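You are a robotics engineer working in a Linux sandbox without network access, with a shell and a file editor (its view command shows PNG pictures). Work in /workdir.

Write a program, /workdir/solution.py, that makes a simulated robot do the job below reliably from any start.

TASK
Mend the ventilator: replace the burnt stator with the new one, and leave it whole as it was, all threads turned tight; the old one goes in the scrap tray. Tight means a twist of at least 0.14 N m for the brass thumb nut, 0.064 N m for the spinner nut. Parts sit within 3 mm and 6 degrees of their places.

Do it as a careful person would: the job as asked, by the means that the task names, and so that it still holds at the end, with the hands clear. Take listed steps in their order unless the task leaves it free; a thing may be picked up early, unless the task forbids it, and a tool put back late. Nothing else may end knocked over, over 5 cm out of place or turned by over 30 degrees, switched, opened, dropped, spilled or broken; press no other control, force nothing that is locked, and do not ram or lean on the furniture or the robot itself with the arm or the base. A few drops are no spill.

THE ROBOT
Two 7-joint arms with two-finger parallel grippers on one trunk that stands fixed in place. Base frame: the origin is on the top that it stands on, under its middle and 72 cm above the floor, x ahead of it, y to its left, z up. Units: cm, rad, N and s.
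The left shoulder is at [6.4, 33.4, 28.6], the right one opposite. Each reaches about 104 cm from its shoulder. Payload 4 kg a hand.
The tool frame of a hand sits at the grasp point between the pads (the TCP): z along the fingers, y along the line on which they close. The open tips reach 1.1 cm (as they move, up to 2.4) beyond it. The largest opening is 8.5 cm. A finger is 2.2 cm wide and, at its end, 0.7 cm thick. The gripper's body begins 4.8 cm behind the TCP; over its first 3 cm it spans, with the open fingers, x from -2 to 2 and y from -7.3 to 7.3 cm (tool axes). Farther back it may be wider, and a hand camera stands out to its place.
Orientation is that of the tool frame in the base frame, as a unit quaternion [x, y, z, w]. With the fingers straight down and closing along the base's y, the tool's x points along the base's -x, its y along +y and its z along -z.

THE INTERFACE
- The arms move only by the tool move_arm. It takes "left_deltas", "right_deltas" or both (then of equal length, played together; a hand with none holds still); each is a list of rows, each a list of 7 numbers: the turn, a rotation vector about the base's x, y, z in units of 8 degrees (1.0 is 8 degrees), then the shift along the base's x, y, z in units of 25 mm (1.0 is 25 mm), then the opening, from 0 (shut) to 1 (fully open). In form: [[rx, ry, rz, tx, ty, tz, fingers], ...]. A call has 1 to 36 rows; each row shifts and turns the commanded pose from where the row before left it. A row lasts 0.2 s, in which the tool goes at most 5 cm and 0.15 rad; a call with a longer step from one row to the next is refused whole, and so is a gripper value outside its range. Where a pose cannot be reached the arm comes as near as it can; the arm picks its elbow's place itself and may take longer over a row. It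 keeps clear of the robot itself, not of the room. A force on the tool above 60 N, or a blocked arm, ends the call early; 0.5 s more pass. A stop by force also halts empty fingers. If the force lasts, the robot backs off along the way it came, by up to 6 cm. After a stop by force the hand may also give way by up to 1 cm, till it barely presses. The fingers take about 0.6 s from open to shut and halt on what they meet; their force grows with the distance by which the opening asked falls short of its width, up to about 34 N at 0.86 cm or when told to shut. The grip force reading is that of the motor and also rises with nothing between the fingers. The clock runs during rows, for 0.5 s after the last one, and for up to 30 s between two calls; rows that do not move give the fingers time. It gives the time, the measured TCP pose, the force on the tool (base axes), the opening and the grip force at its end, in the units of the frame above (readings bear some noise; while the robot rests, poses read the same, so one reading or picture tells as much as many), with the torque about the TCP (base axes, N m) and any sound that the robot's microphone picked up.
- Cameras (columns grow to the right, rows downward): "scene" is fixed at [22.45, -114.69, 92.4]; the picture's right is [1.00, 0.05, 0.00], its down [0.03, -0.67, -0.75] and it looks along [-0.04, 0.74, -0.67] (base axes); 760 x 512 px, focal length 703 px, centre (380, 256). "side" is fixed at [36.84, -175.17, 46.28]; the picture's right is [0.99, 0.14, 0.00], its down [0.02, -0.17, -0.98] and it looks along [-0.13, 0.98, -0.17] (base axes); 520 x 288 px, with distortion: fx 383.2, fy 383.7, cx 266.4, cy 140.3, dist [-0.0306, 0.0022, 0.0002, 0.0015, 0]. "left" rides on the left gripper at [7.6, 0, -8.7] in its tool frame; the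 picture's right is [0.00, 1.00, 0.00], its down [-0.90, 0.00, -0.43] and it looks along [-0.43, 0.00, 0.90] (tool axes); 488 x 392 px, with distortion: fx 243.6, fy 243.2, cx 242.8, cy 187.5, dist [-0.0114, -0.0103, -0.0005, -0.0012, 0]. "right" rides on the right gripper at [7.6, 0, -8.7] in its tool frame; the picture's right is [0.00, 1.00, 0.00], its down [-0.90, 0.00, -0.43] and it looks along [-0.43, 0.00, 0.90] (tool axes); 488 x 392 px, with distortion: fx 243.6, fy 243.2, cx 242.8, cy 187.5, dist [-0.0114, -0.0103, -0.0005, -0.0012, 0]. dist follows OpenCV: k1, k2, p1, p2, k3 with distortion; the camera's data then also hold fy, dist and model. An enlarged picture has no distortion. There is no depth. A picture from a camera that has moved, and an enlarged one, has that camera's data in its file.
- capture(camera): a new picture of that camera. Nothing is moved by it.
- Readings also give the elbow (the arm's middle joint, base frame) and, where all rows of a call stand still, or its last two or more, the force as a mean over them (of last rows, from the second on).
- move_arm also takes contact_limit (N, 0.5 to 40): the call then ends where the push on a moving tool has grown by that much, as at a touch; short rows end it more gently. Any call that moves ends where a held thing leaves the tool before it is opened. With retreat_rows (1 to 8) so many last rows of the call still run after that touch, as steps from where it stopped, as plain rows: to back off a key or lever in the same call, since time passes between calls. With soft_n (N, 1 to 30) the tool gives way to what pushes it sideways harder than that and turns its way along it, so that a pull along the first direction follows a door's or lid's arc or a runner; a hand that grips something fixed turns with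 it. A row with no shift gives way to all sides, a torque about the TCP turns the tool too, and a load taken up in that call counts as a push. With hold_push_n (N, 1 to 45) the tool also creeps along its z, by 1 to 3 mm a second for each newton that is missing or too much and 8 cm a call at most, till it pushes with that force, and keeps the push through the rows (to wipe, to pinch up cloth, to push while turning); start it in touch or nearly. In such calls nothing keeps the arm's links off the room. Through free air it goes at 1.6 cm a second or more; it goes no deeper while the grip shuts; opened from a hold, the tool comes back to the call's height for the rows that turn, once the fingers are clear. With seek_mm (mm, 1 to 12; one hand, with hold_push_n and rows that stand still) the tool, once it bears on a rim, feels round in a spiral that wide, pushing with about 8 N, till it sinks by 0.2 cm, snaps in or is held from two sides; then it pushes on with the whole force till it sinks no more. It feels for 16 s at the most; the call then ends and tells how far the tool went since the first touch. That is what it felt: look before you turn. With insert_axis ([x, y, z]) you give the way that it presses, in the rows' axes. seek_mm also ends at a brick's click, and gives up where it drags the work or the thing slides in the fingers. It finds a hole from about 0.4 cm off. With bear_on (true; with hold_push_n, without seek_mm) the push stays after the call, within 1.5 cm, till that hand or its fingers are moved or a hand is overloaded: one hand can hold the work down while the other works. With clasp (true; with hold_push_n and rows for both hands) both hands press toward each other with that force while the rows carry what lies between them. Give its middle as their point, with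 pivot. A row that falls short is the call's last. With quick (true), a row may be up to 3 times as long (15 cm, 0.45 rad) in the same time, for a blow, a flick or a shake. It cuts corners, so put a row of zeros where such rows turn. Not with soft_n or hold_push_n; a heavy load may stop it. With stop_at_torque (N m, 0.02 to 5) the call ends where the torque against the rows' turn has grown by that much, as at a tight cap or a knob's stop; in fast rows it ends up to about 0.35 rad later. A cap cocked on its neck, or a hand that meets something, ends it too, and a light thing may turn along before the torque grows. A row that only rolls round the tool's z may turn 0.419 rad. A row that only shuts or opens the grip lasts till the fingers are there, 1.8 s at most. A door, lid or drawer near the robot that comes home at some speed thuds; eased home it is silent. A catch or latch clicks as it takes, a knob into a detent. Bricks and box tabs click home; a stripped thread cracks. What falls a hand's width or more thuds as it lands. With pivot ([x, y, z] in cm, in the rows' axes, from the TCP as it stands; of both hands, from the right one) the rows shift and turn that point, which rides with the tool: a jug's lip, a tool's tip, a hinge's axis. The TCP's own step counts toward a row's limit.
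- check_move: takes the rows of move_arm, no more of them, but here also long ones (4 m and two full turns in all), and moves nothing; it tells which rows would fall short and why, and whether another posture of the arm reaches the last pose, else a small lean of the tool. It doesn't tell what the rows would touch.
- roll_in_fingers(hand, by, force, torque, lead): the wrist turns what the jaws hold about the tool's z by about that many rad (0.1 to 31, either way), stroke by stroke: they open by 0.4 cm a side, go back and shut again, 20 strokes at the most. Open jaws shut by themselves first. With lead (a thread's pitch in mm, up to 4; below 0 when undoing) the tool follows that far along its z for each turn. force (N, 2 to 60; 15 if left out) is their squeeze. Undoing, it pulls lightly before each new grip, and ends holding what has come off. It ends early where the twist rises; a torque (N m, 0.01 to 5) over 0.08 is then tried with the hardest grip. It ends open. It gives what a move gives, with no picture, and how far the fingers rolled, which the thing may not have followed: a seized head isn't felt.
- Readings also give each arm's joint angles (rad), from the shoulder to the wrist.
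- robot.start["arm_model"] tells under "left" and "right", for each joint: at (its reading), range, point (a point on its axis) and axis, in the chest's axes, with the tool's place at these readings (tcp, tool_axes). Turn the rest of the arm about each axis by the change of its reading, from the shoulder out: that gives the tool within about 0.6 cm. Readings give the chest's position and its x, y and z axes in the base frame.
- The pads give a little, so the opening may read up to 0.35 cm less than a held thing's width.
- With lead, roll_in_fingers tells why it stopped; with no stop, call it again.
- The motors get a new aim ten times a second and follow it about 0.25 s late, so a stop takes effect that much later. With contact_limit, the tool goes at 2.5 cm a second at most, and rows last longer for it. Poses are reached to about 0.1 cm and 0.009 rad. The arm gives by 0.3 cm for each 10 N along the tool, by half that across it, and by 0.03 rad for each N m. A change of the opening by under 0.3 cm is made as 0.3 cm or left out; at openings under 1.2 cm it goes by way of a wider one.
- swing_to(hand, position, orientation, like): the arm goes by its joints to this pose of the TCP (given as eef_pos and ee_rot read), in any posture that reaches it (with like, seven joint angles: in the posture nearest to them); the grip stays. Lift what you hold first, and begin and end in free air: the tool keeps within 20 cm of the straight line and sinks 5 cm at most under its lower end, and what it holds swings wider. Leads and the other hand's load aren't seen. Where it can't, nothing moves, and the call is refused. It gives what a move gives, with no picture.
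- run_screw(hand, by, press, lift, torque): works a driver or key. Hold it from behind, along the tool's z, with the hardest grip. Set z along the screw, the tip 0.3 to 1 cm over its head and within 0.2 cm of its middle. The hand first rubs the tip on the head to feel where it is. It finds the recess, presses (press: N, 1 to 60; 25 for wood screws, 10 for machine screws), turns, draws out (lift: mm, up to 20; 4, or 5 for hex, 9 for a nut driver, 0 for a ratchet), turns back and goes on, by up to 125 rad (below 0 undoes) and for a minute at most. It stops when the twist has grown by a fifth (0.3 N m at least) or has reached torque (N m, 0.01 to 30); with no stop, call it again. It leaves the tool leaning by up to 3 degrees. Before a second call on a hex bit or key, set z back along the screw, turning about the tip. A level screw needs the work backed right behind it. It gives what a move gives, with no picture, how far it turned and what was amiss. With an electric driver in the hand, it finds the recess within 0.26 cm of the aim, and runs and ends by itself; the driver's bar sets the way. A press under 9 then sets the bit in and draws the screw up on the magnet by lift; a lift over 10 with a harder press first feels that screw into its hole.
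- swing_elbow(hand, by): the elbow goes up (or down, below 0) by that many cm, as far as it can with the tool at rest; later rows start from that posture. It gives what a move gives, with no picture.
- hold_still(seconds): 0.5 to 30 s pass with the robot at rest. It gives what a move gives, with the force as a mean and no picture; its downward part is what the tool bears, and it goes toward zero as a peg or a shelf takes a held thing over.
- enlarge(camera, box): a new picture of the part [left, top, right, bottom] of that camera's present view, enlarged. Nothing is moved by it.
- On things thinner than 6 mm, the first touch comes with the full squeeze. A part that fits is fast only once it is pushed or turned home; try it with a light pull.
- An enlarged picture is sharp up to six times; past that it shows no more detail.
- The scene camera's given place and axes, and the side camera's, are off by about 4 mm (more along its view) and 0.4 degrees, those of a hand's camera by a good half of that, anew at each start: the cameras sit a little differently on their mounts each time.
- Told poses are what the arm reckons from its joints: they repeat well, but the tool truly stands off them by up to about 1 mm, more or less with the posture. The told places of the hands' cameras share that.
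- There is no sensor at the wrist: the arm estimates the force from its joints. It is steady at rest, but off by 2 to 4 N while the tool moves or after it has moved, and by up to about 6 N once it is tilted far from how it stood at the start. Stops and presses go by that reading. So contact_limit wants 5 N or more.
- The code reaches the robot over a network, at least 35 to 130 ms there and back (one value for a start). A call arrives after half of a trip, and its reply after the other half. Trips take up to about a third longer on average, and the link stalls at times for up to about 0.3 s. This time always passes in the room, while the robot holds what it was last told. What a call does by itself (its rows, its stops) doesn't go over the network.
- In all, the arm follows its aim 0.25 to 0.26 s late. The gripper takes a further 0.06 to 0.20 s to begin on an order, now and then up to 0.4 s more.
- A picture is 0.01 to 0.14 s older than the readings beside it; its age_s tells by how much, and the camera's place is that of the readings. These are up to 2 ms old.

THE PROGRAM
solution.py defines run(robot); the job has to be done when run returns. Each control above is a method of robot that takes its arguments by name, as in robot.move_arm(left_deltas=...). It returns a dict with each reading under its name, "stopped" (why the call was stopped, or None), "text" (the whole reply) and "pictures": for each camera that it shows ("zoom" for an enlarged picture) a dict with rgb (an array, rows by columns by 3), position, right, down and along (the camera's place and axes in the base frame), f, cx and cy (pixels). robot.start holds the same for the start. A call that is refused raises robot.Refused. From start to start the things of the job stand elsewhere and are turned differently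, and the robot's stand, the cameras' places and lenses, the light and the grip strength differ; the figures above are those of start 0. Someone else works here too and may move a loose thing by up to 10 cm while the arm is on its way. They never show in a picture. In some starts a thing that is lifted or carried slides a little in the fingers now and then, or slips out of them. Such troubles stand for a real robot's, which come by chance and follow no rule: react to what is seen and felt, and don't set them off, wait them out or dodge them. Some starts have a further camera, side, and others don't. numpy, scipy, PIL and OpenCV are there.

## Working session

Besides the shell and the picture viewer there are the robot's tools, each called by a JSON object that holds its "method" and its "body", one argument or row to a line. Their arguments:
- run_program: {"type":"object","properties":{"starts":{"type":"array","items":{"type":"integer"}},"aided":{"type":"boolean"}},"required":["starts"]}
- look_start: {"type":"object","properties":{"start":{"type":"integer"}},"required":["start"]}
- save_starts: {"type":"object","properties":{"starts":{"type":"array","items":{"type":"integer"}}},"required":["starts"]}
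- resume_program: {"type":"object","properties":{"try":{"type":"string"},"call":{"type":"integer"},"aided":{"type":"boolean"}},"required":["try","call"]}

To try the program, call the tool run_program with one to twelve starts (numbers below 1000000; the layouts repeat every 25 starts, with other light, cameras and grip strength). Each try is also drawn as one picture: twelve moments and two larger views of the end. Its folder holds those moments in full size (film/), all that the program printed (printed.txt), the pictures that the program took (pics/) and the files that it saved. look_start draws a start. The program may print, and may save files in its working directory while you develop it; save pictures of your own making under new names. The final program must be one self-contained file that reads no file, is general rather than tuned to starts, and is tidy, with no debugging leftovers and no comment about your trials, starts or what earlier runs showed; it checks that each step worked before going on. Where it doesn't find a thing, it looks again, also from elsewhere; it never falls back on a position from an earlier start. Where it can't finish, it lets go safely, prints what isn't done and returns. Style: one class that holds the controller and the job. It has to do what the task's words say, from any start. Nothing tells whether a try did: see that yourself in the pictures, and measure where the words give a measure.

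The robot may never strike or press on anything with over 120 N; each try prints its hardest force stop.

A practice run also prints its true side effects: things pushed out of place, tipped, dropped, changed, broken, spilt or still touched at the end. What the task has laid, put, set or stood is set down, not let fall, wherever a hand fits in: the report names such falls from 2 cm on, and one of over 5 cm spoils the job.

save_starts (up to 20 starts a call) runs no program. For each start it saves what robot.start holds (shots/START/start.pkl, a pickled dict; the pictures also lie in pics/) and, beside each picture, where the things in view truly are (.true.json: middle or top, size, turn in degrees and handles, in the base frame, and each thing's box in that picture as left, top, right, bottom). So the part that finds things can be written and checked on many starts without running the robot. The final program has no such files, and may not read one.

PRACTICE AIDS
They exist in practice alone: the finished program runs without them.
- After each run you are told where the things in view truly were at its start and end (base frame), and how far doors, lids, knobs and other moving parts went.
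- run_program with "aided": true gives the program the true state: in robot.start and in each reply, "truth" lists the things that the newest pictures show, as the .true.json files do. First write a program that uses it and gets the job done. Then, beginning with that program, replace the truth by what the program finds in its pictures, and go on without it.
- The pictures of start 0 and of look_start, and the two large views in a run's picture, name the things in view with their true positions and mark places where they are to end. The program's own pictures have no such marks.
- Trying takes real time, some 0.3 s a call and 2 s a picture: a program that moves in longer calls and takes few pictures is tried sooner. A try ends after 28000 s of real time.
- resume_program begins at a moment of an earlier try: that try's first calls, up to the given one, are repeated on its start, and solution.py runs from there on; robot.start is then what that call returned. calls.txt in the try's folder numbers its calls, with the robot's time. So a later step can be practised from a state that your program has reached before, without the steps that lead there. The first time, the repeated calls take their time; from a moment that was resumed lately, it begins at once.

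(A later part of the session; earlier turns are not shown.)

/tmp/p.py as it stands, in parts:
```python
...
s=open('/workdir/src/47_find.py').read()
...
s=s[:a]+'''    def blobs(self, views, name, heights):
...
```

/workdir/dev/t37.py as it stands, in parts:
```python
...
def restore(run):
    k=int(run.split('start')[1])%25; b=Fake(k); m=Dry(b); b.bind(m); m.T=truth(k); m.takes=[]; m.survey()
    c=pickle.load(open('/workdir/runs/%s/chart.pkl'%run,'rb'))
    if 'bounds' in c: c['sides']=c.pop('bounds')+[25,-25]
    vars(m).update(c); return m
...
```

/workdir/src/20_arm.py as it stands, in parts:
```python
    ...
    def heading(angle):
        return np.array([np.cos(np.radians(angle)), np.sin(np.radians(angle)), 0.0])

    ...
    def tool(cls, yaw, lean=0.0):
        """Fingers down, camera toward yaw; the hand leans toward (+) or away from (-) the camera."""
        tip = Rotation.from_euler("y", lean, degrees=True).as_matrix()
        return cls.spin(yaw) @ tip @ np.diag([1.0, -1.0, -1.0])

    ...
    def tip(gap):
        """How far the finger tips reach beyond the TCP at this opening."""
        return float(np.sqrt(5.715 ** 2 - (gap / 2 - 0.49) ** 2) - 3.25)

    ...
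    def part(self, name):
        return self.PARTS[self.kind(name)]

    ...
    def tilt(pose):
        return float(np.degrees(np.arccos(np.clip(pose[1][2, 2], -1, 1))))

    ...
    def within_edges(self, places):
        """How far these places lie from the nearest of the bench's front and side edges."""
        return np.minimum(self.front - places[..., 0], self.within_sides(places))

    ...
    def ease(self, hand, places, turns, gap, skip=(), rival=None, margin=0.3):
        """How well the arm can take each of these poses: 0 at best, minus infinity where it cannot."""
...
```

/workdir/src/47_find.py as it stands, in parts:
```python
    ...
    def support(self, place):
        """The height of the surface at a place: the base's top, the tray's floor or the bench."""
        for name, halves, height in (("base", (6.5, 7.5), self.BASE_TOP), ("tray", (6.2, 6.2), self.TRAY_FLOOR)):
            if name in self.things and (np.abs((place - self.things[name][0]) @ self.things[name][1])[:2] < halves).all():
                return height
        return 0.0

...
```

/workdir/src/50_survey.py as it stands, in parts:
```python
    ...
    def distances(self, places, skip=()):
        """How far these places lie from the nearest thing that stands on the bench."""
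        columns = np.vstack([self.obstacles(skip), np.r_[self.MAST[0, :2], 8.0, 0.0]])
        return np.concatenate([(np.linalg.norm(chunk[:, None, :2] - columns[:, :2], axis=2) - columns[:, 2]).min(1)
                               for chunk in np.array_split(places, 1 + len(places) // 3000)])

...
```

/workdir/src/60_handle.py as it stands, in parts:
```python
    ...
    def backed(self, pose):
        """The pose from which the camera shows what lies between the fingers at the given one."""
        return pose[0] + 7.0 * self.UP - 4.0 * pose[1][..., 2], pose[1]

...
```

```bash
cd /workdir && cat src/60_handle.py
```

```text
    # ------------------------------------------------------------------ choosing grips and places

    def motor(self):
        """The names of all that is on the base now."""
        return {"base", "rotor"} | self.built

    def opening(self, width):
        return min(self.FULL_GAP, width + 1.4)

    def grip_pose(self, name, place, yaw, lean):
        """The tool pose that grips an upright part at a place; arrays of places and yaws give arrays."""
        part, turn, slant = self.part(name), self.tool(yaw, lean), np.radians(abs(lean))
        beyond = (part.hold - part.floor - 1.1 * np.sin(slant)) / np.cos(slant)
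        return place + self.UP * part.hold + turn[..., 2] * (beyond - self.tip(part.width)), turn

    def backed(self, pose):
        """The pose from which the camera shows what lies between the fingers at the given one."""
        return pose[0] + 7.0 * self.UP - 4.0 * pose[1][..., 2], pose[1]

    def grip_ease(self, name, hand, lean, places, yaws, at_motor=False):
        """The ease of each grip, with its approach."""
        pose = self.grip_pose(name, np.broadcast_to(places, (len(yaws), 3)), yaws, lean)
        gap, skip = self.opening(self.part(name).width), {name} | (self.motor() if at_motor else set())
        ease = self.ease(hand, *pose, gap, skip)
        lift = self.CLEAR - self.part(name).seat if at_motor else 4.5
        for others in (self.backed(pose)[0], pose[0] + lift * self.UP):
            usable = np.isfinite(ease)
            ease[usable] = np.minimum(ease[usable], self.ease(hand, others[usable], pose[1][usable], gap, skip))
        if at_motor:
            twist = yaws - self.yaw(self.seats[name])
            if self.kind(name) == "nut":
                ease[np.abs(self.wrap(twist, 180)) > 16] = -np.inf
            elif name == "shell":
                ease -= np.abs(self.wrap(twist - 45, 180)) / 15
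        return ease

    def grips(self, name, hand, lean):
        """The tool yaws with which this hand could take the part where it is, and their ease."""
        yaws = self.yaw(self.things[name]) + np.arange(0, 360, {"stator": 90.0, "shell": 15.0}.get(self.kind(name), 30.0))
        ease = self.grip_ease(name, hand, lean, self.things[name][0], yaws, name in self.built)
        return yaws[np.isfinite(ease)], ease[np.isfinite(ease)]

    def ways(self, name, at_motor=True):
        """Hands and leans for handling a part, the preferred ones first."""
        hands = (self.helper, self.worker) if self.kind(name) == "stator" else (self.worker, self.helper)
        leans = self.part(name).leans + (() if at_motor else (0, -22, 20, -35, 35))
        return [(hand, lean) for lean in dict.fromkeys(leans) for hand in hands]

    def graspable(self, name):
        """Whether a hand can take an upright part from where it stands on the bench."""
        return any(len(self.grips(name, *way)[0]) for way in self.ways(name, False))

    def spots(self, name):
        """Free places on the bench for a part, the best first."""
        edge = ndimage.distance_transform_edt(ndimage.binary_closing(self.bare, iterations=3)) * self.CELL
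        usable = (edge > 1.5) & (self.within_edges(self.cells) > 2.2 + self.part(name).width / 2)
        places = self.cells[::3, ::3][usable[::3, ::3]]
        # Reserved places stay free, and so does the room that a leaning hand needs round a part.
        kept = [(other, self.things[other][0]) for other in {"new stator", *self.lost} & set(self.things) - self.built]
        spare = self.distances(places, {name})
        for other, place in kept + list(self.reserved.items()):
            if other != name:
                radius = max(self.part(other).radius, 7.0 * (other in ("new stator", *self.lost)))
                spare = np.minimum(spare, np.linalg.norm((places - place)[:, :2], axis=1) - radius)
        spare -= self.part(name).radius
        cost = (0.1 * np.linalg.norm(places - self.things["base"][0], axis=1)
                + 0.7 * np.maximum(4.0 - spare, 0) + 0.35 * np.maximum(11.0 - self.within_edges(places), 0))
        order = np.argsort(cost)
        return places[order][spare[order] > 0.8]

    def landing(self, name, hand, lean, from_yaw, onward=None):
        """The best free place and tool yaw for setting a part down, or None; onward rates them further."""
        spots = self.spots(name)
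        for least, chunk in product((-2.5, -5.0), np.array_split(spots, 1 + len(spots) // 12)):
            places, yaws = np.repeat(chunk, 12, axis=0), np.tile(from_yaw + np.arange(-180, 180, 30.0), len(chunk))
            ease = self.grip_ease(name, hand, lean, places, yaws) - np.abs(yaws - from_yaw) / 150
            usable = np.flatnonzero(ease > least)
            if onward and len(usable):
                usable = usable[onward(places[usable], yaws[usable])]
            if len(usable):
                best = usable[np.argmax(ease[usable])]
                return places[best], yaws[best]
        return None

    def plan_parking(self, name, onward=None):
        """A grip, as hand, lean and yaw, and a place with a yaw for moving a part to the bench; None if there is none."""
        plans = []
        for hand, lean in self.ways(name, name in self.built):
            yaws, ease = self.grips(name, hand, lean)
            if len(yaws) and (landing := self.landing(name, hand, lean, yaws[np.argmax(ease)], onward)):
                plans.append(((hand, lean, yaws[np.argmax(ease)]), landing))
                if self.within_edges(landing[0]) > 6.0:
                    break
        return max(plans, key=lambda plan: self.within_edges(plan[1][0]), default=None)

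    def plan_carry(self, name, goal, ways, at_motor):
        """A grip, and the goal with a tool yaw, for carrying a part to a pose; None if there is none."""
        turns = self.yaw(goal) - self.yaw(self.things[name]) + np.arange(0, 360, self.part(name).period)
        for hand, lean in ways:
            yaws, ease = self.grips(name, hand, lean)
            if len(yaws):
                ends = yaws[:, None] + turns
                distinct, index = np.unique(np.round(ends % 360, 3), return_inverse=True)
                ease = (ease[:, None] - np.abs(self.wrap(turns)) / 150
                        + self.grip_ease(name, hand, lean, goal[0], distinct, at_motor)[index.reshape(ends.shape)])
                best = np.unravel_index(np.argmax(ease), ease.shape)
                if np.isfinite(ease[best]):
                    return (hand, lean, yaws[best[0]]), (goal[0], ends[best])
        return None

    def onward(self, name):
        """A test of places and yaws on the bench: can a grip that suits the motor take the part from there?"""
        turns = np.arange(0, 360, 90.0)
        ways = [way for way in self.ways(name)
                if np.isfinite(self.grip_ease(name, *way, self.seats[name][0], self.yaw(self.seats[name]) + turns, True)).any()]
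        return lambda places, yaws: np.any([self.grip_ease(name, *way, places, yaws + turn) > -2.5
                                            for way in ways for turn in turns], axis=0)

    # ------------------------------------------------------------------ handling parts

    def close_in(self, hand, pose, leeway=0.0):
        """Lower the open fingers to a pose, or to a touch within a leeway of it. Returns False after backing out."""
        arm = self.arm[hand]
        start, near = arm.aim, (0.4 * pose[0] + 0.6 * self.backed(pose)[0], pose[1])
        if not self.reaches(hand, [near, pose]):
            arm.barred.append(pose)
        elif self.glide(hand, near) and self.glide(hand, pose, stride=0.5, contact_limit=9):
            self.settle(hand, pose)
            return True
        elif np.linalg.norm(arm.aim[0] - pose[0]) < leeway:
            self.shift(hand, 0.1 * self.UP)
            return True
        self.glide(hand, start, stride=2.0)
        return False

    def pinch(self, hand, width, leeway=0.25):
        """Close the fingers on something of this width and ease their squeeze. Returns False after backing out."""
        gap = self.grip(hand, max(width - 1.2, 0.0))
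        if abs(gap - width + 0.05) < leeway:
            self.grip(hand, gap - self.SQUEEZE)
            return True
        self.grip(hand, self.opening(width))
        self.glide(hand, self.backed(self.arm[hand].aim), stride=2.0)
        return False

    def reach_for(self, name, hand, lean, yaw):
        """Look at a part and put the open fingers round it. Returns False when it has to be planned anew."""
        self.rest(self.other(hand))
        expected = self.things[name]
        self.travel(hand, self.backed(self.grip_pose(name, expected[0], yaw, lean)), self.opening(self.part(name).width))
        if not self.inspect(hand, name):
            if name in self.built or not self.sight(self.snap(hand), name):
                self.lose(name)
            return False
        turned = self.wrap(self.yaw(self.things[name]) - self.yaw(expected))
        if np.linalg.norm(self.things[name][0] - expected[0]) > 0.9 or abs(turned) > 8:
            return False
        return self.close_in(hand, self.grip_pose(name, self.things[name][0], yaw + turned, lean))

    def take(self, name, hand, lean, yaw):
        """Grip a part and lift it clear. Returns whether the hand has it."""
        arm, width = self.arm[hand], self.part(name).width
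        if not self.reach_for(name, hand, lean, yaw):
            return False
        if not self.pinch(hand, width):
            self.lose(name)
            return False
        thing = self.things.pop(name)
        place, turn = self.compose(self.invert(self.pose(hand)), thing)
        arm.held = SimpleNamespace(name=name, width=width, lean=lean, pose=(place * [1, 0, 1], turn),
                                   twist=self.hand_yaw(hand) - self.yaw(thing))
        if name in self.built:
            self.built.remove(name)
            if name == "impeller":
                self.seats[name] = self.seats[name][0], thing[1] @ self.spin(0.6 * self.KEY_PLAY)
            fit = self.STUD_TOP + 0.3 if self.kind(name) in ("stator", "nut") else self.SHAFT_TOP + 0.3
            self.shift(hand, self.UP * (fit - thing[0][2]), stride=0.35)
            self.shift(hand, self.UP * (self.CLEAR - fit), stride=1.5)
        else:
            self.shift(hand, self.UP * 4.0, stride=1.0)
        return True

    def carrying(self, hand, place, yaw):
        """The tool pose that holds the part upright at a place, with about this tool yaw."""
        held = self.arm[hand].held
        return self.compose((place, self.spin(yaw - held.twist)), self.invert(held.pose))

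    def held_height(self, hand):
        return self.compose(self.pose(hand), self.arm[hand].held.pose)[0][2]

    def let_go(self, hand, height):
        """Open the fingers round a part that stands at this height, back away and see that it stays."""
        held = self.arm[hand].held
        self.release(hand)
        self.things[held.name][0][2] = height
        self.grip(hand, self.opening(held.width))
        self.glide(hand, self.backed(self.arm[hand].aim), stride=1.5)
        if held.name in self.lost or not self.inspect(hand, held.name):
            self.lose(held.name)

    def set_down(self, hand, place, yaw):
        """Lower the held part onto a free place. Returns False, still holding it, if something is in the way."""
        arm = self.arm[hand]
        name, hover = arm.held.name, self.carrying(hand, place + 4.5 * self.UP, yaw)
        if np.linalg.norm(hover[0] - arm.aim[0]) > 1.0 or np.abs(hover[1] - arm.aim[1]).max() > 0.1:
            self.travel(hand, hover)
        if name in self.lost or not self.inspect_held(hand):
            self.lose(name)
        leeway = 2.2 if name in self.lost else 0.9
        self.glide(hand, self.carrying(hand, place + 3.5 * self.UP, yaw), stride=1.0, contact_limit=9)
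        for _ in range(2):
            self.glide(hand, self.carrying(hand, place - 0.6 * leeway * self.UP, yaw), stride=0.4, contact_limit=6)
            if self.held_height(hand) < place[2] + leeway:
                self.let_go(hand, place[2])
                return True
            self.shift(hand, 0.5 * self.UP)
        self.shift(hand, 4.0 * self.UP, stride=1.5)
        return False

    def put_aside(self, hand, landing=None):
        """Stand the held part on the bench."""
        arm = self.arm[hand]
        name = arm.held.name
        for _ in range(4):
            landing = landing or self.landing(name, hand, arm.held.lean, self.hand_yaw(hand))
            if landing is None:
                break
            if self.set_down(hand, *landing):
                return
            self.columns = np.vstack([self.columns, (*landing[0][:2], 2.0 + self.part(name).radius, 4.5)])
            landing = None
        raise RuntimeError("there is no free place for the %s" % name)

    def insert(self, hand, yaw):
        """Lower the held part onto its seat, feeling round for the holes; if it does not go home, it stays in the hand."""
        arm = self.arm[hand]
        name, seat = arm.held.name, self.entry(arm.held.name)
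        self.travel(hand, self.carrying(hand, np.r_[seat[:2], self.CLEAR], yaw))
        if not self.inspect_held(hand):
            return
        height = {"stator": self.STUD_TOP - 0.6, "nut": self.STUD_TOP + 0.4}.get(self.kind(name), self.SHAFT_TOP + 0.4)
        self.glide(hand, self.carrying(hand, np.r_[seat[:2], self.CLEAR], yaw), stride=1.0)
        for count, (offset, turn) in enumerate(self.probes(name)):
            if count % 4 == 1 and not self.inspect_held(hand):
                break
            pose = self.carrying(hand, np.r_[seat[:2], height] + offset, yaw + turn)
            self.glide(hand, pose, stride=1.0, contact_limit=12)
            self.settle(hand, pose)
            self.shift(hand, self.UP * (seat[2] - 0.35 - height), stride=0.3, contact_limit=6)
            if self.held_height(hand) < seat[2] + 0.22:
                self.built.add(name)
                self.let_go(hand, seat[2])
                return
            height = self.held_height(hand) + 0.35
            self.shift(hand, 0.35 * self.UP)
        else:
            if name == "impeller":
                self.seats[name] = self.seats[name][0], self.seats[name][1] @ self.spin(120.0)
        self.shift(hand, self.UP * (self.CLEAR - height), stride=0.5)

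    def entry(self, name):
        """Where a part comes to rest when it is lowered onto its seat; a nut rests on its thread's start."""
        thread = self.THREADS.get(self.kind(name))
        return self.seats[name][0] + self.UP * (thread.turns * thread.pitch if thread else 0.0)

    def probes(self, name):
        """Small shifts and turns to try, one after the other, while a part does not go down."""
        turns = {"shell": (1.5, -1.5), "stator": (1.5, -1.5), "impeller": (20, -20, 45, -45)}.get(self.kind(name), ())
        ring = [(0.13 * self.heading(angle), 0.0) for angle in (0, 180, 60, 240, 120, 300)]
        return [(np.zeros(3), turn) for turn in (0.0, 0.0, *turns)] + ring
```

```bash
cd /workdir && cat src/47_find.py src/50_survey.py
```

```text
    # ------------------------------------------------------------------ recognising things

    def looks(self, name):
        return self.LOOKS.get(name) or self.LOOKS[self.kind(name)]

    def coloured(self, view, name):
        """The pixels that have a thing's colour."""
        looks, (red, yellow, light) = self.looks(name), self.tints(view)
        fits = (np.abs(np.dstack([red, yellow]) - self.arm[view.hand].tint - looks.tint) < looks.leeway).all(2)
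        return (fits & (looks.shade * (light - 4.55) >= -0.15)).astype(np.float32)

    def share(self, view, name, pose):
        """How much of a thing at this pose shows its colour, or a glint."""
        looks = self.looks(name)
        points = [self.heading(angle) * radius + self.UP * looks.level
                  for angle in range(0, 360, 15) for radius in np.linspace(*looks.ring, 5)[1:]]
        shown = np.maximum(self.coloured(view, name), view.rgb[..., :2].min(2) > 245)
        return self.sample(shown, self.project(view, [pose[0] + points @ pose[1].T])).mean()

    def blobs(self, views, name, heights):
        """Places at these heights where the pictures have a thing's colour in its size, with a rating, the best first."""
        looks = self.looks(name)
        step, shown = looks.beyond / 12, [self.coloured(view, name) for view in views]
        radii = np.hypot(*np.mgrid[-16:17, -16:17]) * step
        on, off = (radii >= looks.ring[0]) & (radii <= looks.ring[1]), np.abs(radii / step - 14) < 2
        eye = np.mean([view.eye for view in views], axis=0)
        low, high = np.maximum(self.BENCH_LOW, eye[:2] - 1.4 * eye[2]), np.minimum(self.BENCH_HIGH, eye[:2] + 1.4 * eye[2])
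        levels, ratings = [self.grid(low, high, step, height) for height in heights], []
        for places in levels:
            seen = np.mean([self.sample(mask, self.project(view, places)) for view, mask in zip(views, shown)], axis=0)
            rating = cv2.GaussianBlur(cv2.filter2D(seen.astype(np.float32), -1, on / on.sum() - off / off.sum()), (0, 0), 1.5)
            ratings.append(rating * (np.linalg.norm(places - eye, axis=2) < 1.7 * (eye[2] - places[..., 2])))
        level, rating = np.argmax(ratings, axis=0), np.max(ratings, axis=0)
        peaks = np.argwhere((rating > 0.2) & (rating == ndimage.maximum_filter(rating, 19)))
        return sorted(((rating[i, j], levels[level[i, j]][i, j].tolist()) for i, j in peaks), reverse=True)

    def blade_yaw(self, views, place, near, sector=(0, 360)):
        """The impeller's yaw, as the one of its three likenesses that is nearest to a given yaw."""
        angles = np.arange(*sector, 2.0)
        rings = [[place + radius * self.heading(angle) + 1.2 * self.UP for angle in angles] for radius in (4, 5, 6, 7)]
        teal = sum(self.sample(self.coloured(view, "impeller"), self.project(view, rings)).sum(0) for view in views)
        blade = np.degrees(np.angle(teal @ np.exp(3j * np.radians(angles)))) / 3
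        return near + self.wrap(blade - 96.4 - near, 120)

    def tray_view(self, view):
        """The picture reduced to tray and bench, so that nothing in front of them adds an edge."""
        red = self.coloured(view, "tray")
        nearest = ndimage.distance_transform_edt(red + self.bench_mask(view) == 0, return_indices=True)[1]
        return self.view(dict(view.picture, rgb=np.dstack([50 + 100 * red[tuple(nearest)]] * 3)), view.hand)

    def tray_as_booked(self, view):
        """Whether the picture has the tray's colour, and no bench, inside its booked rim, and none of that colour round it."""
        place, turn = self.things["tray"]
        points = self.grid((-10.5, -10.5), (11, 11), 0.5, 2.5)
        pixels, out = self.project(view, place + points @ turn.T), np.abs(points[..., :2]).max(2)
        red, bench = self.sample(self.coloured(view, "tray"), pixels), self.sample(self.bench_mask(view), pixels)
        return red[out < 6.2].mean() > 0.08 and bench[out < 6.2].mean() < 0.015 and red[out > 8.2].mean() < 0.015

    def recognise(self, view, name, pose, reach, twist):
        """The pose of a thing that a close look shows near the given one, or None."""
        kind = self.kind(name)
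        spans = (reach, reach, 0, twist if kind in ("stator", "shell", "tray") else 0)
        found, agreement = self.fit([self.tray_view(view) if kind == "tray" else view], kind, pose, spans)
        sure = self.looks(name).sure
        if agreement > sure and (self.share(view, name, found) > 0.15 or name in self.built and agreement > 1.25 * sure):
            return found
        return None

    def inspect(self, hand, name, pose=None):
        """Take a close look at a thing where it is booked, or roughly at a pose, and book it. Returns whether it is there."""
        looks, rough = self.looks(name), pose is not None
        pose = pose or self.things[name]
        view = self.zoom(hand, pose[0] + self.UP * (3.0 if name == "impeller" else looks.level), looks.field)
        twist = (90 if name == "shell" else 45) if rough else 10
        found = self.recognise(view, name, pose, min(0.4 * looks.field + 0.2, 3.0), twist)
        if found is None:
            return False
        self.things[name] = found
        self.built.discard(name)
        if name in self.seats and np.linalg.norm(found[0] - self.entry(name)) < 0.9:
            self.built.add(name)
        if name == "impeller" or name == "spinner" and name in self.built:
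            place, yaw = self.things["impeller"][0], self.yaw(self.things["impeller"])
            self.things["impeller"] = place, self.spin(self.blade_yaw([self.snap(hand)], place, yaw))
        return True

    def support(self, place):
        """The height of the surface at a place: the base's top, the tray's floor or the bench."""
        for name, halves, height in (("base", (6.5, 7.5), self.BASE_TOP), ("tray", (6.2, 6.2), self.TRAY_FLOOR)):
            if name in self.things and (np.abs((place - self.things[name][0]) @ self.things[name][1])[:2] < halves).all():
                return height
        return 0.0

    def guesses(self, views, name, heights):
        """The likeliest places of a thing's colour at these heights, leaving out its twin."""
        kind = self.kind(name)
        twins = [pose[0] for other, pose in self.things.items() if other != name and self.kind(other) == kind]
        places = [np.array(place) for _, place in self.blobs(views, name, heights)]
        return [place for place in places if place[0] < self.front + 1.0
                and all(np.linalg.norm((place - twin)[:2]) > 1.0 + self.PARTS[kind].radius / 2 for twin in twins)][:3]

    def sight(self, view, name):
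        """Look closely at whatever may be a thing upright on the bench in the picture just taken. Returns whether it is found."""
        turn = self.things[name][1] if name in self.things else np.eye(3)
        return any(self.inspect(view.hand, name, (place * [1, 1, 0], turn))
                   for place in self.guesses([view], name, [self.looks(name).level]))

    def inspect_held(self, hand):
        """See how the part sits in the fingers. Returns whether it is still held as it was taken."""
        held = self.arm[hand].held
        kind, looks, pose = self.kind(held.name), self.looks(held.name), self.compose(self.pose(hand), held.pose)
        view = self.zoom(hand, pose[0] + self.UP * 0.7 * self.part(held.name).height, looks.field - 0.5)
        frame, twist = self.spin(self.hand_yaw(hand)), 4 if kind in ("stator", "shell") else 0
        found, agreement = self.fit([view], kind, pose, (0.9, 0.15, 0.9, twist, 0 if kind in ("spinner", "impeller") else 12), frame)
        if agreement < 0.85 * looks.sure:
            return False
        sunk, tilt = pose[0][2] - found[0][2], np.degrees(Rotation.from_matrix(found[1] @ pose[1].T).as_rotvec() @ frame[:, 1])
        if abs(sunk) < 0.3 and abs(tilt) < 3.0:
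            found, tilt = self.fit([view], kind, pose, (0.9, 0.15, 0, twist), frame)[0], 0.0
        held.pose = self.compose(self.invert(self.pose(hand)), found)
        return sunk < 0.6 and abs(tilt) < 4.0

    def inspect_seat(self, hand, name):
        """Measure the studs or the shaft that a part is to go on."""
        kind, (place, turn) = self.kind(name), self.seats[name]
        shape, height, field = {"stator": ("studs", 7.0, 6.4), "shell": ("studs", 7.0, 6.4), "nut": ("stud", 8.5, 2.2),
                                "spinner": ("impeller", 13.8, 3.0)}.get(kind, ("shaft", 13.0, 2.2))
        view = self.zoom(hand, np.r_[place[:2], height], field)
        pose = np.r_[place[:2], self.part("impeller").seat if shape == "impeller" else 0.0], turn
        found, agreement = self.fit([view], shape, pose, (0.5, 0.5, 0, 4 if shape == "studs" else 0))
        if agreement > 0.3:
            self.seats[name] = np.r_[found[0][:2], place[2]], found[1]

    # ------------------------------------------------------------------ finding things

    def lookouts(self, hand, place, height, count):
        """Reachable poses that look down on a place from different sides, in the order of the wrist's turn."""
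        for lean in (0, -25, 25):
            yaws = np.arange(0, 360, 20.0)
            turns = self.tool(yaws, lean)
            places = place - height * turns[:, :, 2]
            usable = np.flatnonzero(self.ease(hand, places, turns, self.FULL_GAP) > -3.0)
            if len(usable) >= 4:
                wrist = self.postures(hand, places[usable], turns[usable])[0][:, 6]
                order = [usable[index] for index in np.argsort(wrist) if abs(wrist[index]) < 2.3]
                if len(order) >= 4:
                    picks = [order[round(index)] for index in np.linspace(0, len(order) - 1, count)]
                    return list(zip(places[picks], turns[picks]))
        return []

    def vantage(self, place, height, count):
        """The hand that is the better placed to look at a place, and its lookouts."""
        hands = sorted(self.HANDS, key=lambda hand: abs(np.linalg.norm(self.arm[hand].points[0] - place) - 42.0))
        for higher, hand in product((0.0, 7.0, 14.0), hands):
            if poses := self.lookouts(hand, place, height + higher, count):
                break
        return hand, poses

    def tour(self, hand, poses):
        """Go to those of the poses that the hand can get to, and give a picture at each."""
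        self.rest(self.other(hand))
        for pose in poses:
            try:
                self.travel(hand, pose, self.FULL_GAP)
            except self.Blocked:
                continue
            yield self.snap(hand)

    def overlooks(self, hand):
        """Poses that together show this hand's half of the bench."""
        side = self.arm[hand].side
        return [(np.array([x, y * side, 36.0]), self.tool(yaw * side, lean))
                for x, y, yaw, lean in ((28, 55, 75, -20), (34, 42, 20, 0), (26, 16, -25, 0), (22, -8, -50, -15))]

    def chart(self, views):
        """Note the bare bench; whatever else stands on it and is not known becomes an obstacle."""
        bare = np.zeros_like(self.bare)
        for view in views:
            close = np.linalg.norm(self.cells - view.eye, axis=2) < 2.0 * view.eye[2]
            bare |= close & (self.sample(self.bench_mask(view), self.project(view, self.cells)) > 0.99)
        pieces = ndimage.label(ndimage.binary_opening(bare, iterations=2))[0]
        self.bare = pieces == np.argmax(np.bincount(pieces[pieces > 0], minlength=2))
        self.columns = np.zeros((0, 4))
        self.sides = np.percentile(self.cells[self.bare][:, 1], (0.5, 99.5))
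        self.front = np.percentile(np.where(self.bare, self.cells[..., 0], -99).max(0), 70)
        known = self.distances(self.cells.reshape(-1, 3)).reshape(self.bare.shape) < 2.0
        bench = ndimage.binary_closing(self.bare | known, iterations=2) | self.bare
        depth = ndimage.distance_transform_edt(~bench) * self.CELL
        behind = np.maximum.accumulate(self.bare[::-1], axis=0)[::-1]
        solid = (behind & (depth > 0.9) & (depth < 12))[::5, ::5]
        self.columns = np.c_[self.cells[::5, ::5][solid][:, :2], np.full(solid.sum(), 1.8),
                             np.minimum(30.0, 4.0 + 2.5 * depth[::5, ::5][solid])]

    def distances(self, places, skip=()):
        """How far these places lie from the nearest thing that stands on the bench."""
        columns = np.vstack([self.obstacles(skip), np.r_[self.MAST[0, :2], 8.0, 0.0]])
        return np.concatenate([(np.linalg.norm(chunk[:, None, :2] - columns[:, :2], axis=2) - columns[:, 2]).min(1)
                               for chunk in np.array_split(places, 1 + len(places) // 3000)])

    def clearing(self, hand):
        """A place with much bare bench round it, over which the hand can turn freely."""
        share = ndimage.uniform_filter(self.bare.astype(float), 41)[::8, ::8].ravel()
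        places, yaws = self.cells[::8, ::8].reshape(-1, 3)[share > 0.45], np.arange(0, 360, 60.0)
        ease = self.ease(hand, np.repeat(places + 14.0 * self.UP, len(yaws), axis=0),
                         self.tool(np.tile(yaws, len(places))), self.FULL_GAP)
        free = (ease.reshape(len(places), -1) > -2.0).mean(1)
        return places[np.argmax(free + share[share > 0.45] - np.linalg.norm(places - self.things["base"][0], axis=1) / 120)]

    def survey(self):
        """Look the bench over, calibrate the hands' cameras and find the ventilator, the new stator and the tray."""
        for hand in sorted(self.HANDS, key=lambda hand: -abs(self.arm[hand].aim[0][1])):
            self.raise_elbow(hand)
            self.rest(hand)
        views = []

        def gather(hand, poses):
            for view in self.tour(hand, poses):
                views.append(view)
                bench = [np.dstack(self.tints(own)[:2])[self.bench_mask(own) > 0] for own in views if own.hand == hand]
                self.arm[hand].tint = np.median(np.vstack(bench + [self.arm[hand].tint]), axis=0)
                for name in {"tray", "new stator"} - set(self.things):
                    self.sight(view, name)

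        for hand in self.HANDS:
            gather(hand, self.overlooks(hand))
        blades = self.part("impeller").seat + self.looks("impeller").level
        fans = [blob for view in views for blob in self.blobs([view], "impeller", [blades])]
        if not fans:
            raise RuntimeError("the ventilator is nowhere to be seen")
        fan = np.array(max(fans)[1]) * [1, 1, 0]
        self.place_fan((fan, np.eye(3)), 0.0)
        self.helper, self.worker = sorted(self.HANDS, key=lambda hand: np.linalg.norm(self.arm[hand].points[0] - fan))
        first = len(views)
        gather(self.worker, self.lookouts(self.worker, fan, 28.0, 4))
        close = slice(first, len(views))
        self.chart(views)
        for hand in (self.helper, self.worker):
            gather(hand, self.lookouts(hand, self.clearing(hand), 14.0, 3))
            if self.calibrate(hand, [view for view in views if view.hand == hand]) < 40:
                raise RuntimeError("the %s hand's camera shows too little of the bench" % hand)
        views = [self.view(view.picture, view.hand) for view in views]
        base, agreement = self.fit(views[close] or views, "base", (fan, np.eye(3)), (2.5, 2.5, 0, 90))
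        if agreement < 0.18:
            raise RuntimeError("the ventilator's base cannot be made out")
        self.place_fan(base, self.blade_yaw(views[close] or views, base[0] + self.UP * self.part("impeller").seat, 0.0))
        for name in {"tray", "new stator"} - set(self.things):
            self.search(name)
        self.chart(views)

    def look_round(self, name, place):
        """Look for a thing round a place. Returns whether it is found, or None where no hand can look."""
        if name not in self.lost:
            hand, poses = self.vantage(place, 22.0, 3)
            return any(self.sight(view, name) for view in self.tour(hand, poses)) if poses else None
        hand, poses = self.vantage(place, 20.0 + self.part(name).radius, 4)
        if views := list(self.tour(hand, poses)):
            return any(self.examine(name, point) for point in self.guesses(views, name, np.arange(0.8, 17.0, 1.2)))
        return None

    def search(self, name):
        """Look for a thing where it was expected, then farther and farther away."""
        expected = self.things.get(name, self.things["base"])[0] * [1, 1, 0]
        places, covered = self.cells[::16, ::16][self.bare[::16, ::16]], []
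        if self.look_round(name, expected):
            return
        for place in places[np.argsort(np.linalg.norm(places - expected, axis=1))]:
            if all(np.linalg.norm(place - other) > 18.0 for other in covered):
                found = self.look_round(name, place)
                if found:
                    return
                if found is not None:
                    covered.append(place)
        raise RuntimeError("the %s is nowhere to be seen" % name)

    def place_fan(self, base, blades):
        """Book the ventilator's parts as built in, given the pose of its base and the yaw of its blades."""
        self.things.update(base=base, rotor=base)
        for name in ("burnt stator", "new stator", *self.STACK):
            offset = self.STUDS.get(name, np.zeros(3))
            self.seats[name] = self.compose(base, (offset + self.UP * self.part(name).seat, self.spin(self.bearing(offset))))
        self.seats["impeller"], self.blades_at_first = (self.seats["impeller"][0], self.spin(blades)), blades
        self.built, self.fast = {"burnt stator", *self.STACK}, {"spinner", *self.STUDS}
        self.things.update({name: (self.seats[name][0].copy(), self.seats[name][1]) for name in self.built})
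```

```bash
cd /workdir/dev && cat t37.py mk.sh && cat tap.py && ls
```

```text
"plans for the part lost at the end of a run"
from fake import *
import pickle
def restore(run):
    k=int(run.split('start')[1])%25; b=Fake(k); m=Dry(b); b.bind(m); m.T=truth(k); m.takes=[]; m.survey()
    c=pickle.load(open('/workdir/runs/%s/chart.pkl'%run,'rb'))
    if 'bounds' in c: c['sides']=c.pop('bounds')+[25,-25]
    vars(m).update(c); return m
def desc(m,p):
    if not p: return None
    h,s,e=p; return h,s[0].round(1).tolist(),e[0].round(1).tolist(),'yaw',round(m.yaw(s)+180),'z',s[1][:,2].round(2).tolist()
if __name__=='__main__':
    m=restore(sys.argv[1]); n=sys.argv[2]; m.lost=[n]; print(m.things[n][0]); t0=time.time()
    print(desc(m,m.plan_nudge(n)),time.time()-t0)
cd /workdir; (cat src/*.py dev/tap.py dev/aid.py; for f in "$@"; do cat dev/$f.py; done; echo; echo "def run(robot): practise(JOB,robot)") > solution.py; python3 -m pyflakes solution.py 2>/dev/null; python3 -c "import ast;ast.parse(open('/workdir/solution.py').read())"


# ---------------------------------------------------------------- practice only
import pickle, traceback, time
NAMES={'spinner':'spinner nut','impeller':'fan impeller','collar':'dust collar','nut':'brass thumb nut','shell':'front motor shell','tray':'scrap tray','rotor':'cage rotor','rear':'rear motor shell'}
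class Tap:
    def __init__(s,robot):
        s.r=robot; s.start=robot.start; s.Refused=robot.Refused; s.n=0; s.f=open('log.txt','w'); s.truth=s.start.get('truth',[]); s.known={}; s.note(s.truth); s.t=0
    def note(s,truth):
        for n in {t['name'] for t in truth}: s.known[n]=[t for t in truth if t['name']==n]
    def say(s,*a):
        print('[%d %.0fs]'%(s.n,s.t),*a); print('#',*a,file=s.f,flush=True)
    def __getattr__(s,fn):
        def call(**k):
            s.n+=1
            try: r=getattr(s.r,fn)(**k)
            except s.Refused as e:
                s.say('REFUSED',fn,str(e)[:200]); raise
            if 'truth' in r: s.truth=r['truth']; s.note(s.truth)
            s.t=r.get('time',s.t)
            h=k.get('hand') or ('left' if 'left_deltas' in k else 'right' if 'right_deltas' in k else None)
            opts={a:(len(b) if 'deltas' in a else b) for a,b in k.items() if a not in('like','orientation')}
            extra=[l[:220] for l in r['text'].split('\n') if l and not l.startswith(('left_','right_','chest','time','every row','head pan')) and 'joints allow' not in l]
            line='%d %.1f %s %s'%(s.n,s.t,fn,opts)
            if h and h+'_eef_pos' in r:
                R=Rotation.from_quat(r[h+'_ee_rot']).as_matrix()
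                line+=' p%s yaw%.0f F%s T%s gap%.2f gf%.0f q%s'%(r[h+'_eef_pos'],Mender.yaw((0,R))+180,r[h+'_force'],r[h+'_wrist_torque'],r[h+'_finger_gap'],r[h+'_grip_force'],np.round(r[h+'_joint angles'],2).tolist())
            print(line,extra or '',file=s.f,flush=True)
            if fn in('move_arm','swing_to','hold_still') and any(('as was asked' not in e and 'mean' not in e and 'elbow' not in e) for e in extra): s.say('   !',fn,extra)
            return r
        return call
def brief(t): return '%s %s y%.0f t%s'%(t['name'][:9],t.get('centre',t.get('top')),t['yaw'],t.get('tilt'))
class Watched(Mender):
    records=[]
    def keep(s,fn,name,view,**more):
        if view is None: return
        pic=dict(view.picture); pic['rgb']=cv2.imencode('.jpg',pic['rgb'],[cv2.IMWRITE_JPEG_QUALITY,96,cv2.IMWRITE_JPEG_SAMPLING_FACTOR,cv2.IMWRITE_JPEG_SAMPLING_FACTOR_444])[1]
        h=view.hand; held=s.arm[h].held
        s.records.append(dict(fn=fn,name=name,hand=h,picture=pic,mount=s.arm[h].mount.copy(),tint=s.arm[h].tint.copy(),tool=s.pose(h),gap=s.now[h+'_finger_gap'],call=s.robot.n,truth=s.robot.truth,
            things={n:(p.copy(),t.copy()) for n,(p,t) in s.things.items()},seats={n:(p.copy(),t.copy()) for n,(p,t) in s.seats.items()},built=set(s.built),held=held and dict(vars(held)),**more))
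    def snap(s,h):
        v=super().snap(h); s.keep('snap',None,v); return v
    def true_pose(s,name,near=None,fresh=False):
        key=NAMES.get(s.kind(name),name); ts=[t for t in s.robot.truth if t['name']==key] if fresh else s.robot.known.get(key,[])
        out=[]
        for t in ts:
            yaw=t['yaw']-90; k=s.kind(name)
            if k=='tray':
                c=np.array(t.get('centre',t.get('top')),float); c[2]=0; out.append((c,s.spin(s.wrap(yaw,90)),t)); continue
            c=np.array(t['centre'],float); c[2]=t['foot_top_z'][0]
            if k=='impeller': c=c-s.spin(yaw)@[0.42,0.5,0]
            out.append((c,s.spin(yaw),t))
        if near is not None: out.sort(key=lambda o:np.linalg.norm(o[0]-near))
        return out[0] if out else None
def traced(cls,*names):
    for n in names:
        def wrapper(s,*a,_f=getattr(cls,n),_n=n,**k):
            def fmt(x): return np.round(x,2).tolist() if isinstance(x,(np.ndarray,float)) else tuple(map(fmt,x)) if isinstance(x,tuple) else (x.name,round(x.yaw),x.lean,round(np.ptp(x.rolls))) if isinstance(x,SimpleNamespace) else x
            s.robot.say(_n,*map(fmt,a)); r=_f(s,*a,**k)
            if r is False: s.robot.say('   ',_n,'-> False')
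            return r
        setattr(cls,n,wrapper)
traced(Watched,'take','set_down','insert','wind','tighten','comes_off','search','regain','examine','undo','screw_on','install','park','scrap','put_aside','lose','bar_blades','unwind','swing','withdraw')
def practise(cls,robot,job='mend'):
    tap=Tap(robot); m=cls(tap)
    try: getattr(m,job)(); tap.say('DONE')
    except Exception as e:
        tap.say('FAILED',repr(e)); print(traceback.format_exc()[-1800:])
    finally:
        pickle.dump(m.records,open('records.pkl','wb')); pickle.dump(dict(bare=m.bare,columns=m.columns,things=m.things,sides=m.sides,front=m.front,seats=m.seats,built=m.built),open('chart.pkl','wb'))
aid.py
aid2.py
allfake.sh
b1.py
b2.py
base.py
ch.py
d.py
drops.py
ds.py
e1.py
e2.py
e3.py
e4.py
e5.py
ed1.py
ed2.py
exp.py
fake.py
juggle.py
kin.py
lg.sh
lint.py
mk.sh
mont.py
off.py
ortho.py
plot.py
reg.py
slip.py
sph.py
src_bak1
src_bak2
src_bak3
src_bak4
src_bak5
sub.py
t1.py
t10.py
t11.py
t12.py
t13.py
t14.py
t15.py
t16.py
t17.py
t18.py
t19.py
t2.py
t20.py
t21.py
t22.py
t23.py
t24.py
t25.py
t26.py
t27.py
t28.py
t29.py
t3.py
t30.py
t31.py
t32.py
t33.py
t34.py
t35.py
t36.py
t37.py
t4.py
t5.py
t6.py
t7.py
t8.py
t9.py
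tap.py
tv.py
```

```bash
cd /workdir/dev && cat > t38.py <<'EOF'
from t37 import *
from itertools import product
m=restore(sys.argv[1]); name=sys.argv[2]; m.lost=[name]; s=m
middle, radius = s.middle(name, s.things[name]), s.part(name).radius
print(middle, s.tilt(s.things[name]))
yaws, leans = np.array(list(product(range(0, 360, 30), range(-60, 46, 15)))).T
turns = np.array([s.tool(*a) for a in zip(yaws, leans)])
lifts = np.outer(s.support(middle) + 0.25 + 1.1 * np.abs(np.sin(np.radians(leans))), s.UP)
places = middle * [1, 1, 0] + lifts - s.tip(s.NUDGE_GAP) * turns[:, :, 2]
for angle in range(0,360,20):
    path = middle + np.outer(np.arange(8.0), s.heading(angle))
    room = s.distances(path, {name})
    ok=room.min() > min(room[0], radius) - 0.3 and room[-1] > room[0] + 1.0 and s.within_edges(path[-1]) > 6.0
    out=[]
    for hand in s.HANDS:
        starts, ends = places - (radius + 1.9) * s.heading(angle), places + (6.0 - radius) * s.heading(angle)
        e=[np.isfinite(s.ease(hand, starts, turns, s.NUDGE_GAP, margin=-0.2))]+[np.isfinite(s.ease(hand,o,turns,s.NUDGE_GAP,{name})) for o in (ends, s.backed((starts, turns))[0], s.backed((ends, turns))[0])]
        e.append(np.isfinite(s.ease(hand, starts, turns, s.NUDGE_GAP, margin=-99)))
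        out.append([int(x.sum()) for x in e]+[int(np.all(e[:4],0).sum())])
    print(angle,room.round(1),ok,out)
EOF
python3 t38.py 035_start1103 "second nut"; python3 t38.py 027_start66 collar
```

```text
  calib views left 7;  calib views right 11;[ 0.12679057 30.43376087  1.32658313] 89.0511765309717
0 [ 1.6  0.7 -0.2 -1.  -1.6 -2.1 -2.2 -2. ] False [[0, 0, 2, 2, 13, 0], [3, 0, 6, 1, 61, 0]]
20 [ 1.6  0.6 -0.4 -1.4 -2.4 -3.4 -4.2 -4.1] False [[0, 0, 2, 0, 15, 0], [4, 0, 7, 0, 67, 0]]
40 [ 1.6  0.7 -0.3 -1.2 -2.  -2.7 -3.  -2.8] False [[0, 0, 6, 0, 15, 0], [6, 0, 8, 0, 71, 0]]
60 [ 1.6  0.8  0.1 -0.4 -0.8 -1.  -0.9 -0.6] False [[0, 0, 6, 3, 16, 0], [7, 0, 9, 0, 71, 0]]
80 [1.6 1.1 0.8 0.6 0.6 0.7 1.1 1.6] False [[0, 0, 6, 3, 15, 0], [7, 0, 9, 0, 72, 0]]
100 [ 1.6  1.4  1.4  0.9  0.2 -0.   0.3  0.9] False [[0, 0, 6, 4, 15, 0], [7, 0, 12, 0, 72, 0]]
120 [ 1.6  1.8  1.5  0.5 -0.5 -1.5 -1.1 -0.1] False [[1, 0, 4, 4, 15, 0], [5, 0, 7, 1, 72, 0]]
140 [1.6 2.1 1.7 0.9 0.2 0.  0.3 0.9] False [[1, 0, 5, 4, 14, 0], [2, 0, 6, 3, 71, 0]]
160 [1.6 2.4 2.2 1.7 1.6 1.7 2.1 2.7] True [[0, 0, 5, 4, 12, 0], [0, 0, 5, 4, 67, 0]]
180 [1.6 2.5 2.8 2.8 3.  3.3 3.9 4.5] True [[0, 0, 2, 2, 9, 0], [0, 3, 2, 7, 64, 0]]
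200 [1.6 2.6 3.5 3.8 4.2 4.8 5.5 5. ] True [[0, 0, 2, 2, 9, 0], [0, 8, 0, 10, 62, 0]]
220 [1.6 2.6 3.5 4.5 5.4 6.1 6.4 5.5] True [[0, 0, 2, 7, 9, 0], [0, 10, 0, 12, 63, 0]]
240 [1.6 2.4 3.3 4.2 5.1 6.  7.  7.3] True [[0, 0, 4, 8, 8, 0], [0, 7, 0, 13, 59, 0]]
260 [1.6 2.2 2.9 3.6 4.4 5.3 6.1 6.2] True [[0, 2, 1, 8, 12, 0], [0, 8, 0, 13, 59, 0]]
280 [1.6 1.9 2.3 2.9 3.5 4.2 4.9 5.7] True [[0, 1, 3, 8, 12, 0], [0, 9, 0, 15, 59, 0]]
300 [1.6 1.6 1.7 2.  2.4 2.9 3.5 4.1] True [[0, 2, 3, 11, 15, 0], [0, 6, 0, 17, 59, 0]]
320 [1.6 1.2 1.  0.9 1.  1.3 1.7 2.3] False [[0, 2, 2, 8, 15, 0], [0, 2, 2, 9, 59, 0]]
340 [ 1.6  0.9  0.3 -0.1 -0.3 -0.4 -0.2  0.2] False [[0, 0, 2, 7, 14, 0], [2, 0, 3, 7, 61, 0]]
  calib views right 7;  calib views left 11;[-3.83408841 -5.03925303  0.7       ] 8.537736462515939e-07
0 [-1.7 -2.2 -2.6 -2.9 -3.  -2.8 -2.5 -2. ] False [[5, 0, 13, 16, 80, 0], [0, 0, 1, 2, 67, 0]]
20 [-1.7 -2.5 -3.2 -3.9 -4.3 -4.6 -4.5 -4.2] False [[7, 0, 11, 5, 80, 0], [0, 0, 1, 0, 61, 0]]
40 [-1.7 -2.6 -3.6 -4.5 -5.4 -6.2 -6.6 -6.4] False [[8, 0, 12, 0, 82, 0], [0, 0, 1, 0, 61, 0]]
60 [-1.7 -2.7 -3.6 -4.6 -5.6 -6.5 -7.2 -6.9] False [[12, 0, 15, 0, 82, 0], [0, 0, 3, 0, 61, 0]]
80 [-1.7 -2.5 -3.4 -4.1 -4.7 -5.  -5.1 -4.8] False [[11, 0, 14, 0, 81, 0], [0, 0, 3, 0, 47, 0]]
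100 [-1.7 -2.3 -2.8 -3.2 -3.3 -3.3 -3.  -2.6] False [[10, 0, 14, 0, 81, 0], [0, 0, 3, 0, 48, 0]]
120 [-1.7 -2.  -2.1 -2.1 -2.  -1.6 -1.2 -0.6] False [[8, 0, 19, 0, 81, 0], [0, 0, 5, 0, 48, 0]]
140 [-1.7 -1.6 -1.5 -1.1 -0.7 -0.1  0.5  1.2] True [[7, 0, 18, 2, 81, 0], [0, 0, 6, 0, 45, 0]]
160 [-1.7 -1.3 -0.8 -0.2  0.4  1.2  1.9  2.7] True [[0, 0, 17, 6, 81, 0], [0, 0, 5, 0, 61, 0]]
180 [-1.7 -1.  -0.3  0.5  1.3  2.2  3.1  2.4] True [[0, 2, 12, 8, 79, 0], [0, 0, 0, 0, 65, 0]]
200 [-1.7 -0.8  0.1  1.   1.9  2.9  3.7  2.8] True [[0, 6, 8, 10, 79, 0], [0, 0, 0, 0, 67, 0]]
220 [-1.7 -0.7  0.3  1.3  2.3  3.3  4.3  4.3] True [[0, 10, 3, 16, 80, 0], [0, 1, 0, 6, 67, 0]]
240 [-1.7 -0.7  0.3  1.3  2.3  3.3  3.   2.2] True [[0, 11, 1, 18, 79, 0], [0, 0, 0, 11, 67, 0]]
260 [-1.7 -0.8  0.2  1.1  2.1  3.   2.   1. ] True [[0, 10, 2, 26, 77, 0], [0, 0, 0, 9, 67, 0]]
280 [-1.7 -1.  -0.2  0.7  1.5  2.4  2.1  1.2] True [[0, 12, 2, 28, 77, 0], [0, 0, 0, 11, 67, 0]]
300 [-1.7 -1.2 -0.7 -0.   0.7  1.5  2.3  2.5] True [[0, 11, 3, 26, 77, 0], [0, 0, 0, 15, 67, 0]]
320 [-1.7 -1.5 -1.3 -0.9 -0.4  0.3  0.9  1.7] True [[0, 5, 4, 27, 78, 0], [0, 0, 0, 16, 67, 0]]
340 [-1.7 -1.9 -2.  -1.9 -1.6 -1.2 -0.7 -0.1] True [[3, 0, 8, 26, 78, 0], [0, 0, 0, 9, 67, 0]]
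```

```bash
cd /workdir && ls runs | tail -20; ls runs/035_start1103; ls runs/035_start1103/pics | tail -12
```

```text
033_start78
033_start79
033_start83
033_start84
034_start72
034_start74
034_start76
034_start83
035_start1101
035_start1102
035_start1103
035_start1104
035_start1105
035_start1106
035_start1108
035_start1109
035_start1110
035_start1113
035_start1119
035_start1124
calls.txt
chart.pkl
film
film.png
log.txt
pics
printed.txt
records.pkl
solution.py
485_right.json
485_right.png
487_zoom.json
487_zoom.png
492_right.json
492_right.png
494_zoom.json
494_zoom.png
499_right.json
499_right.png
501_zoom.json
501_zoom.png
```

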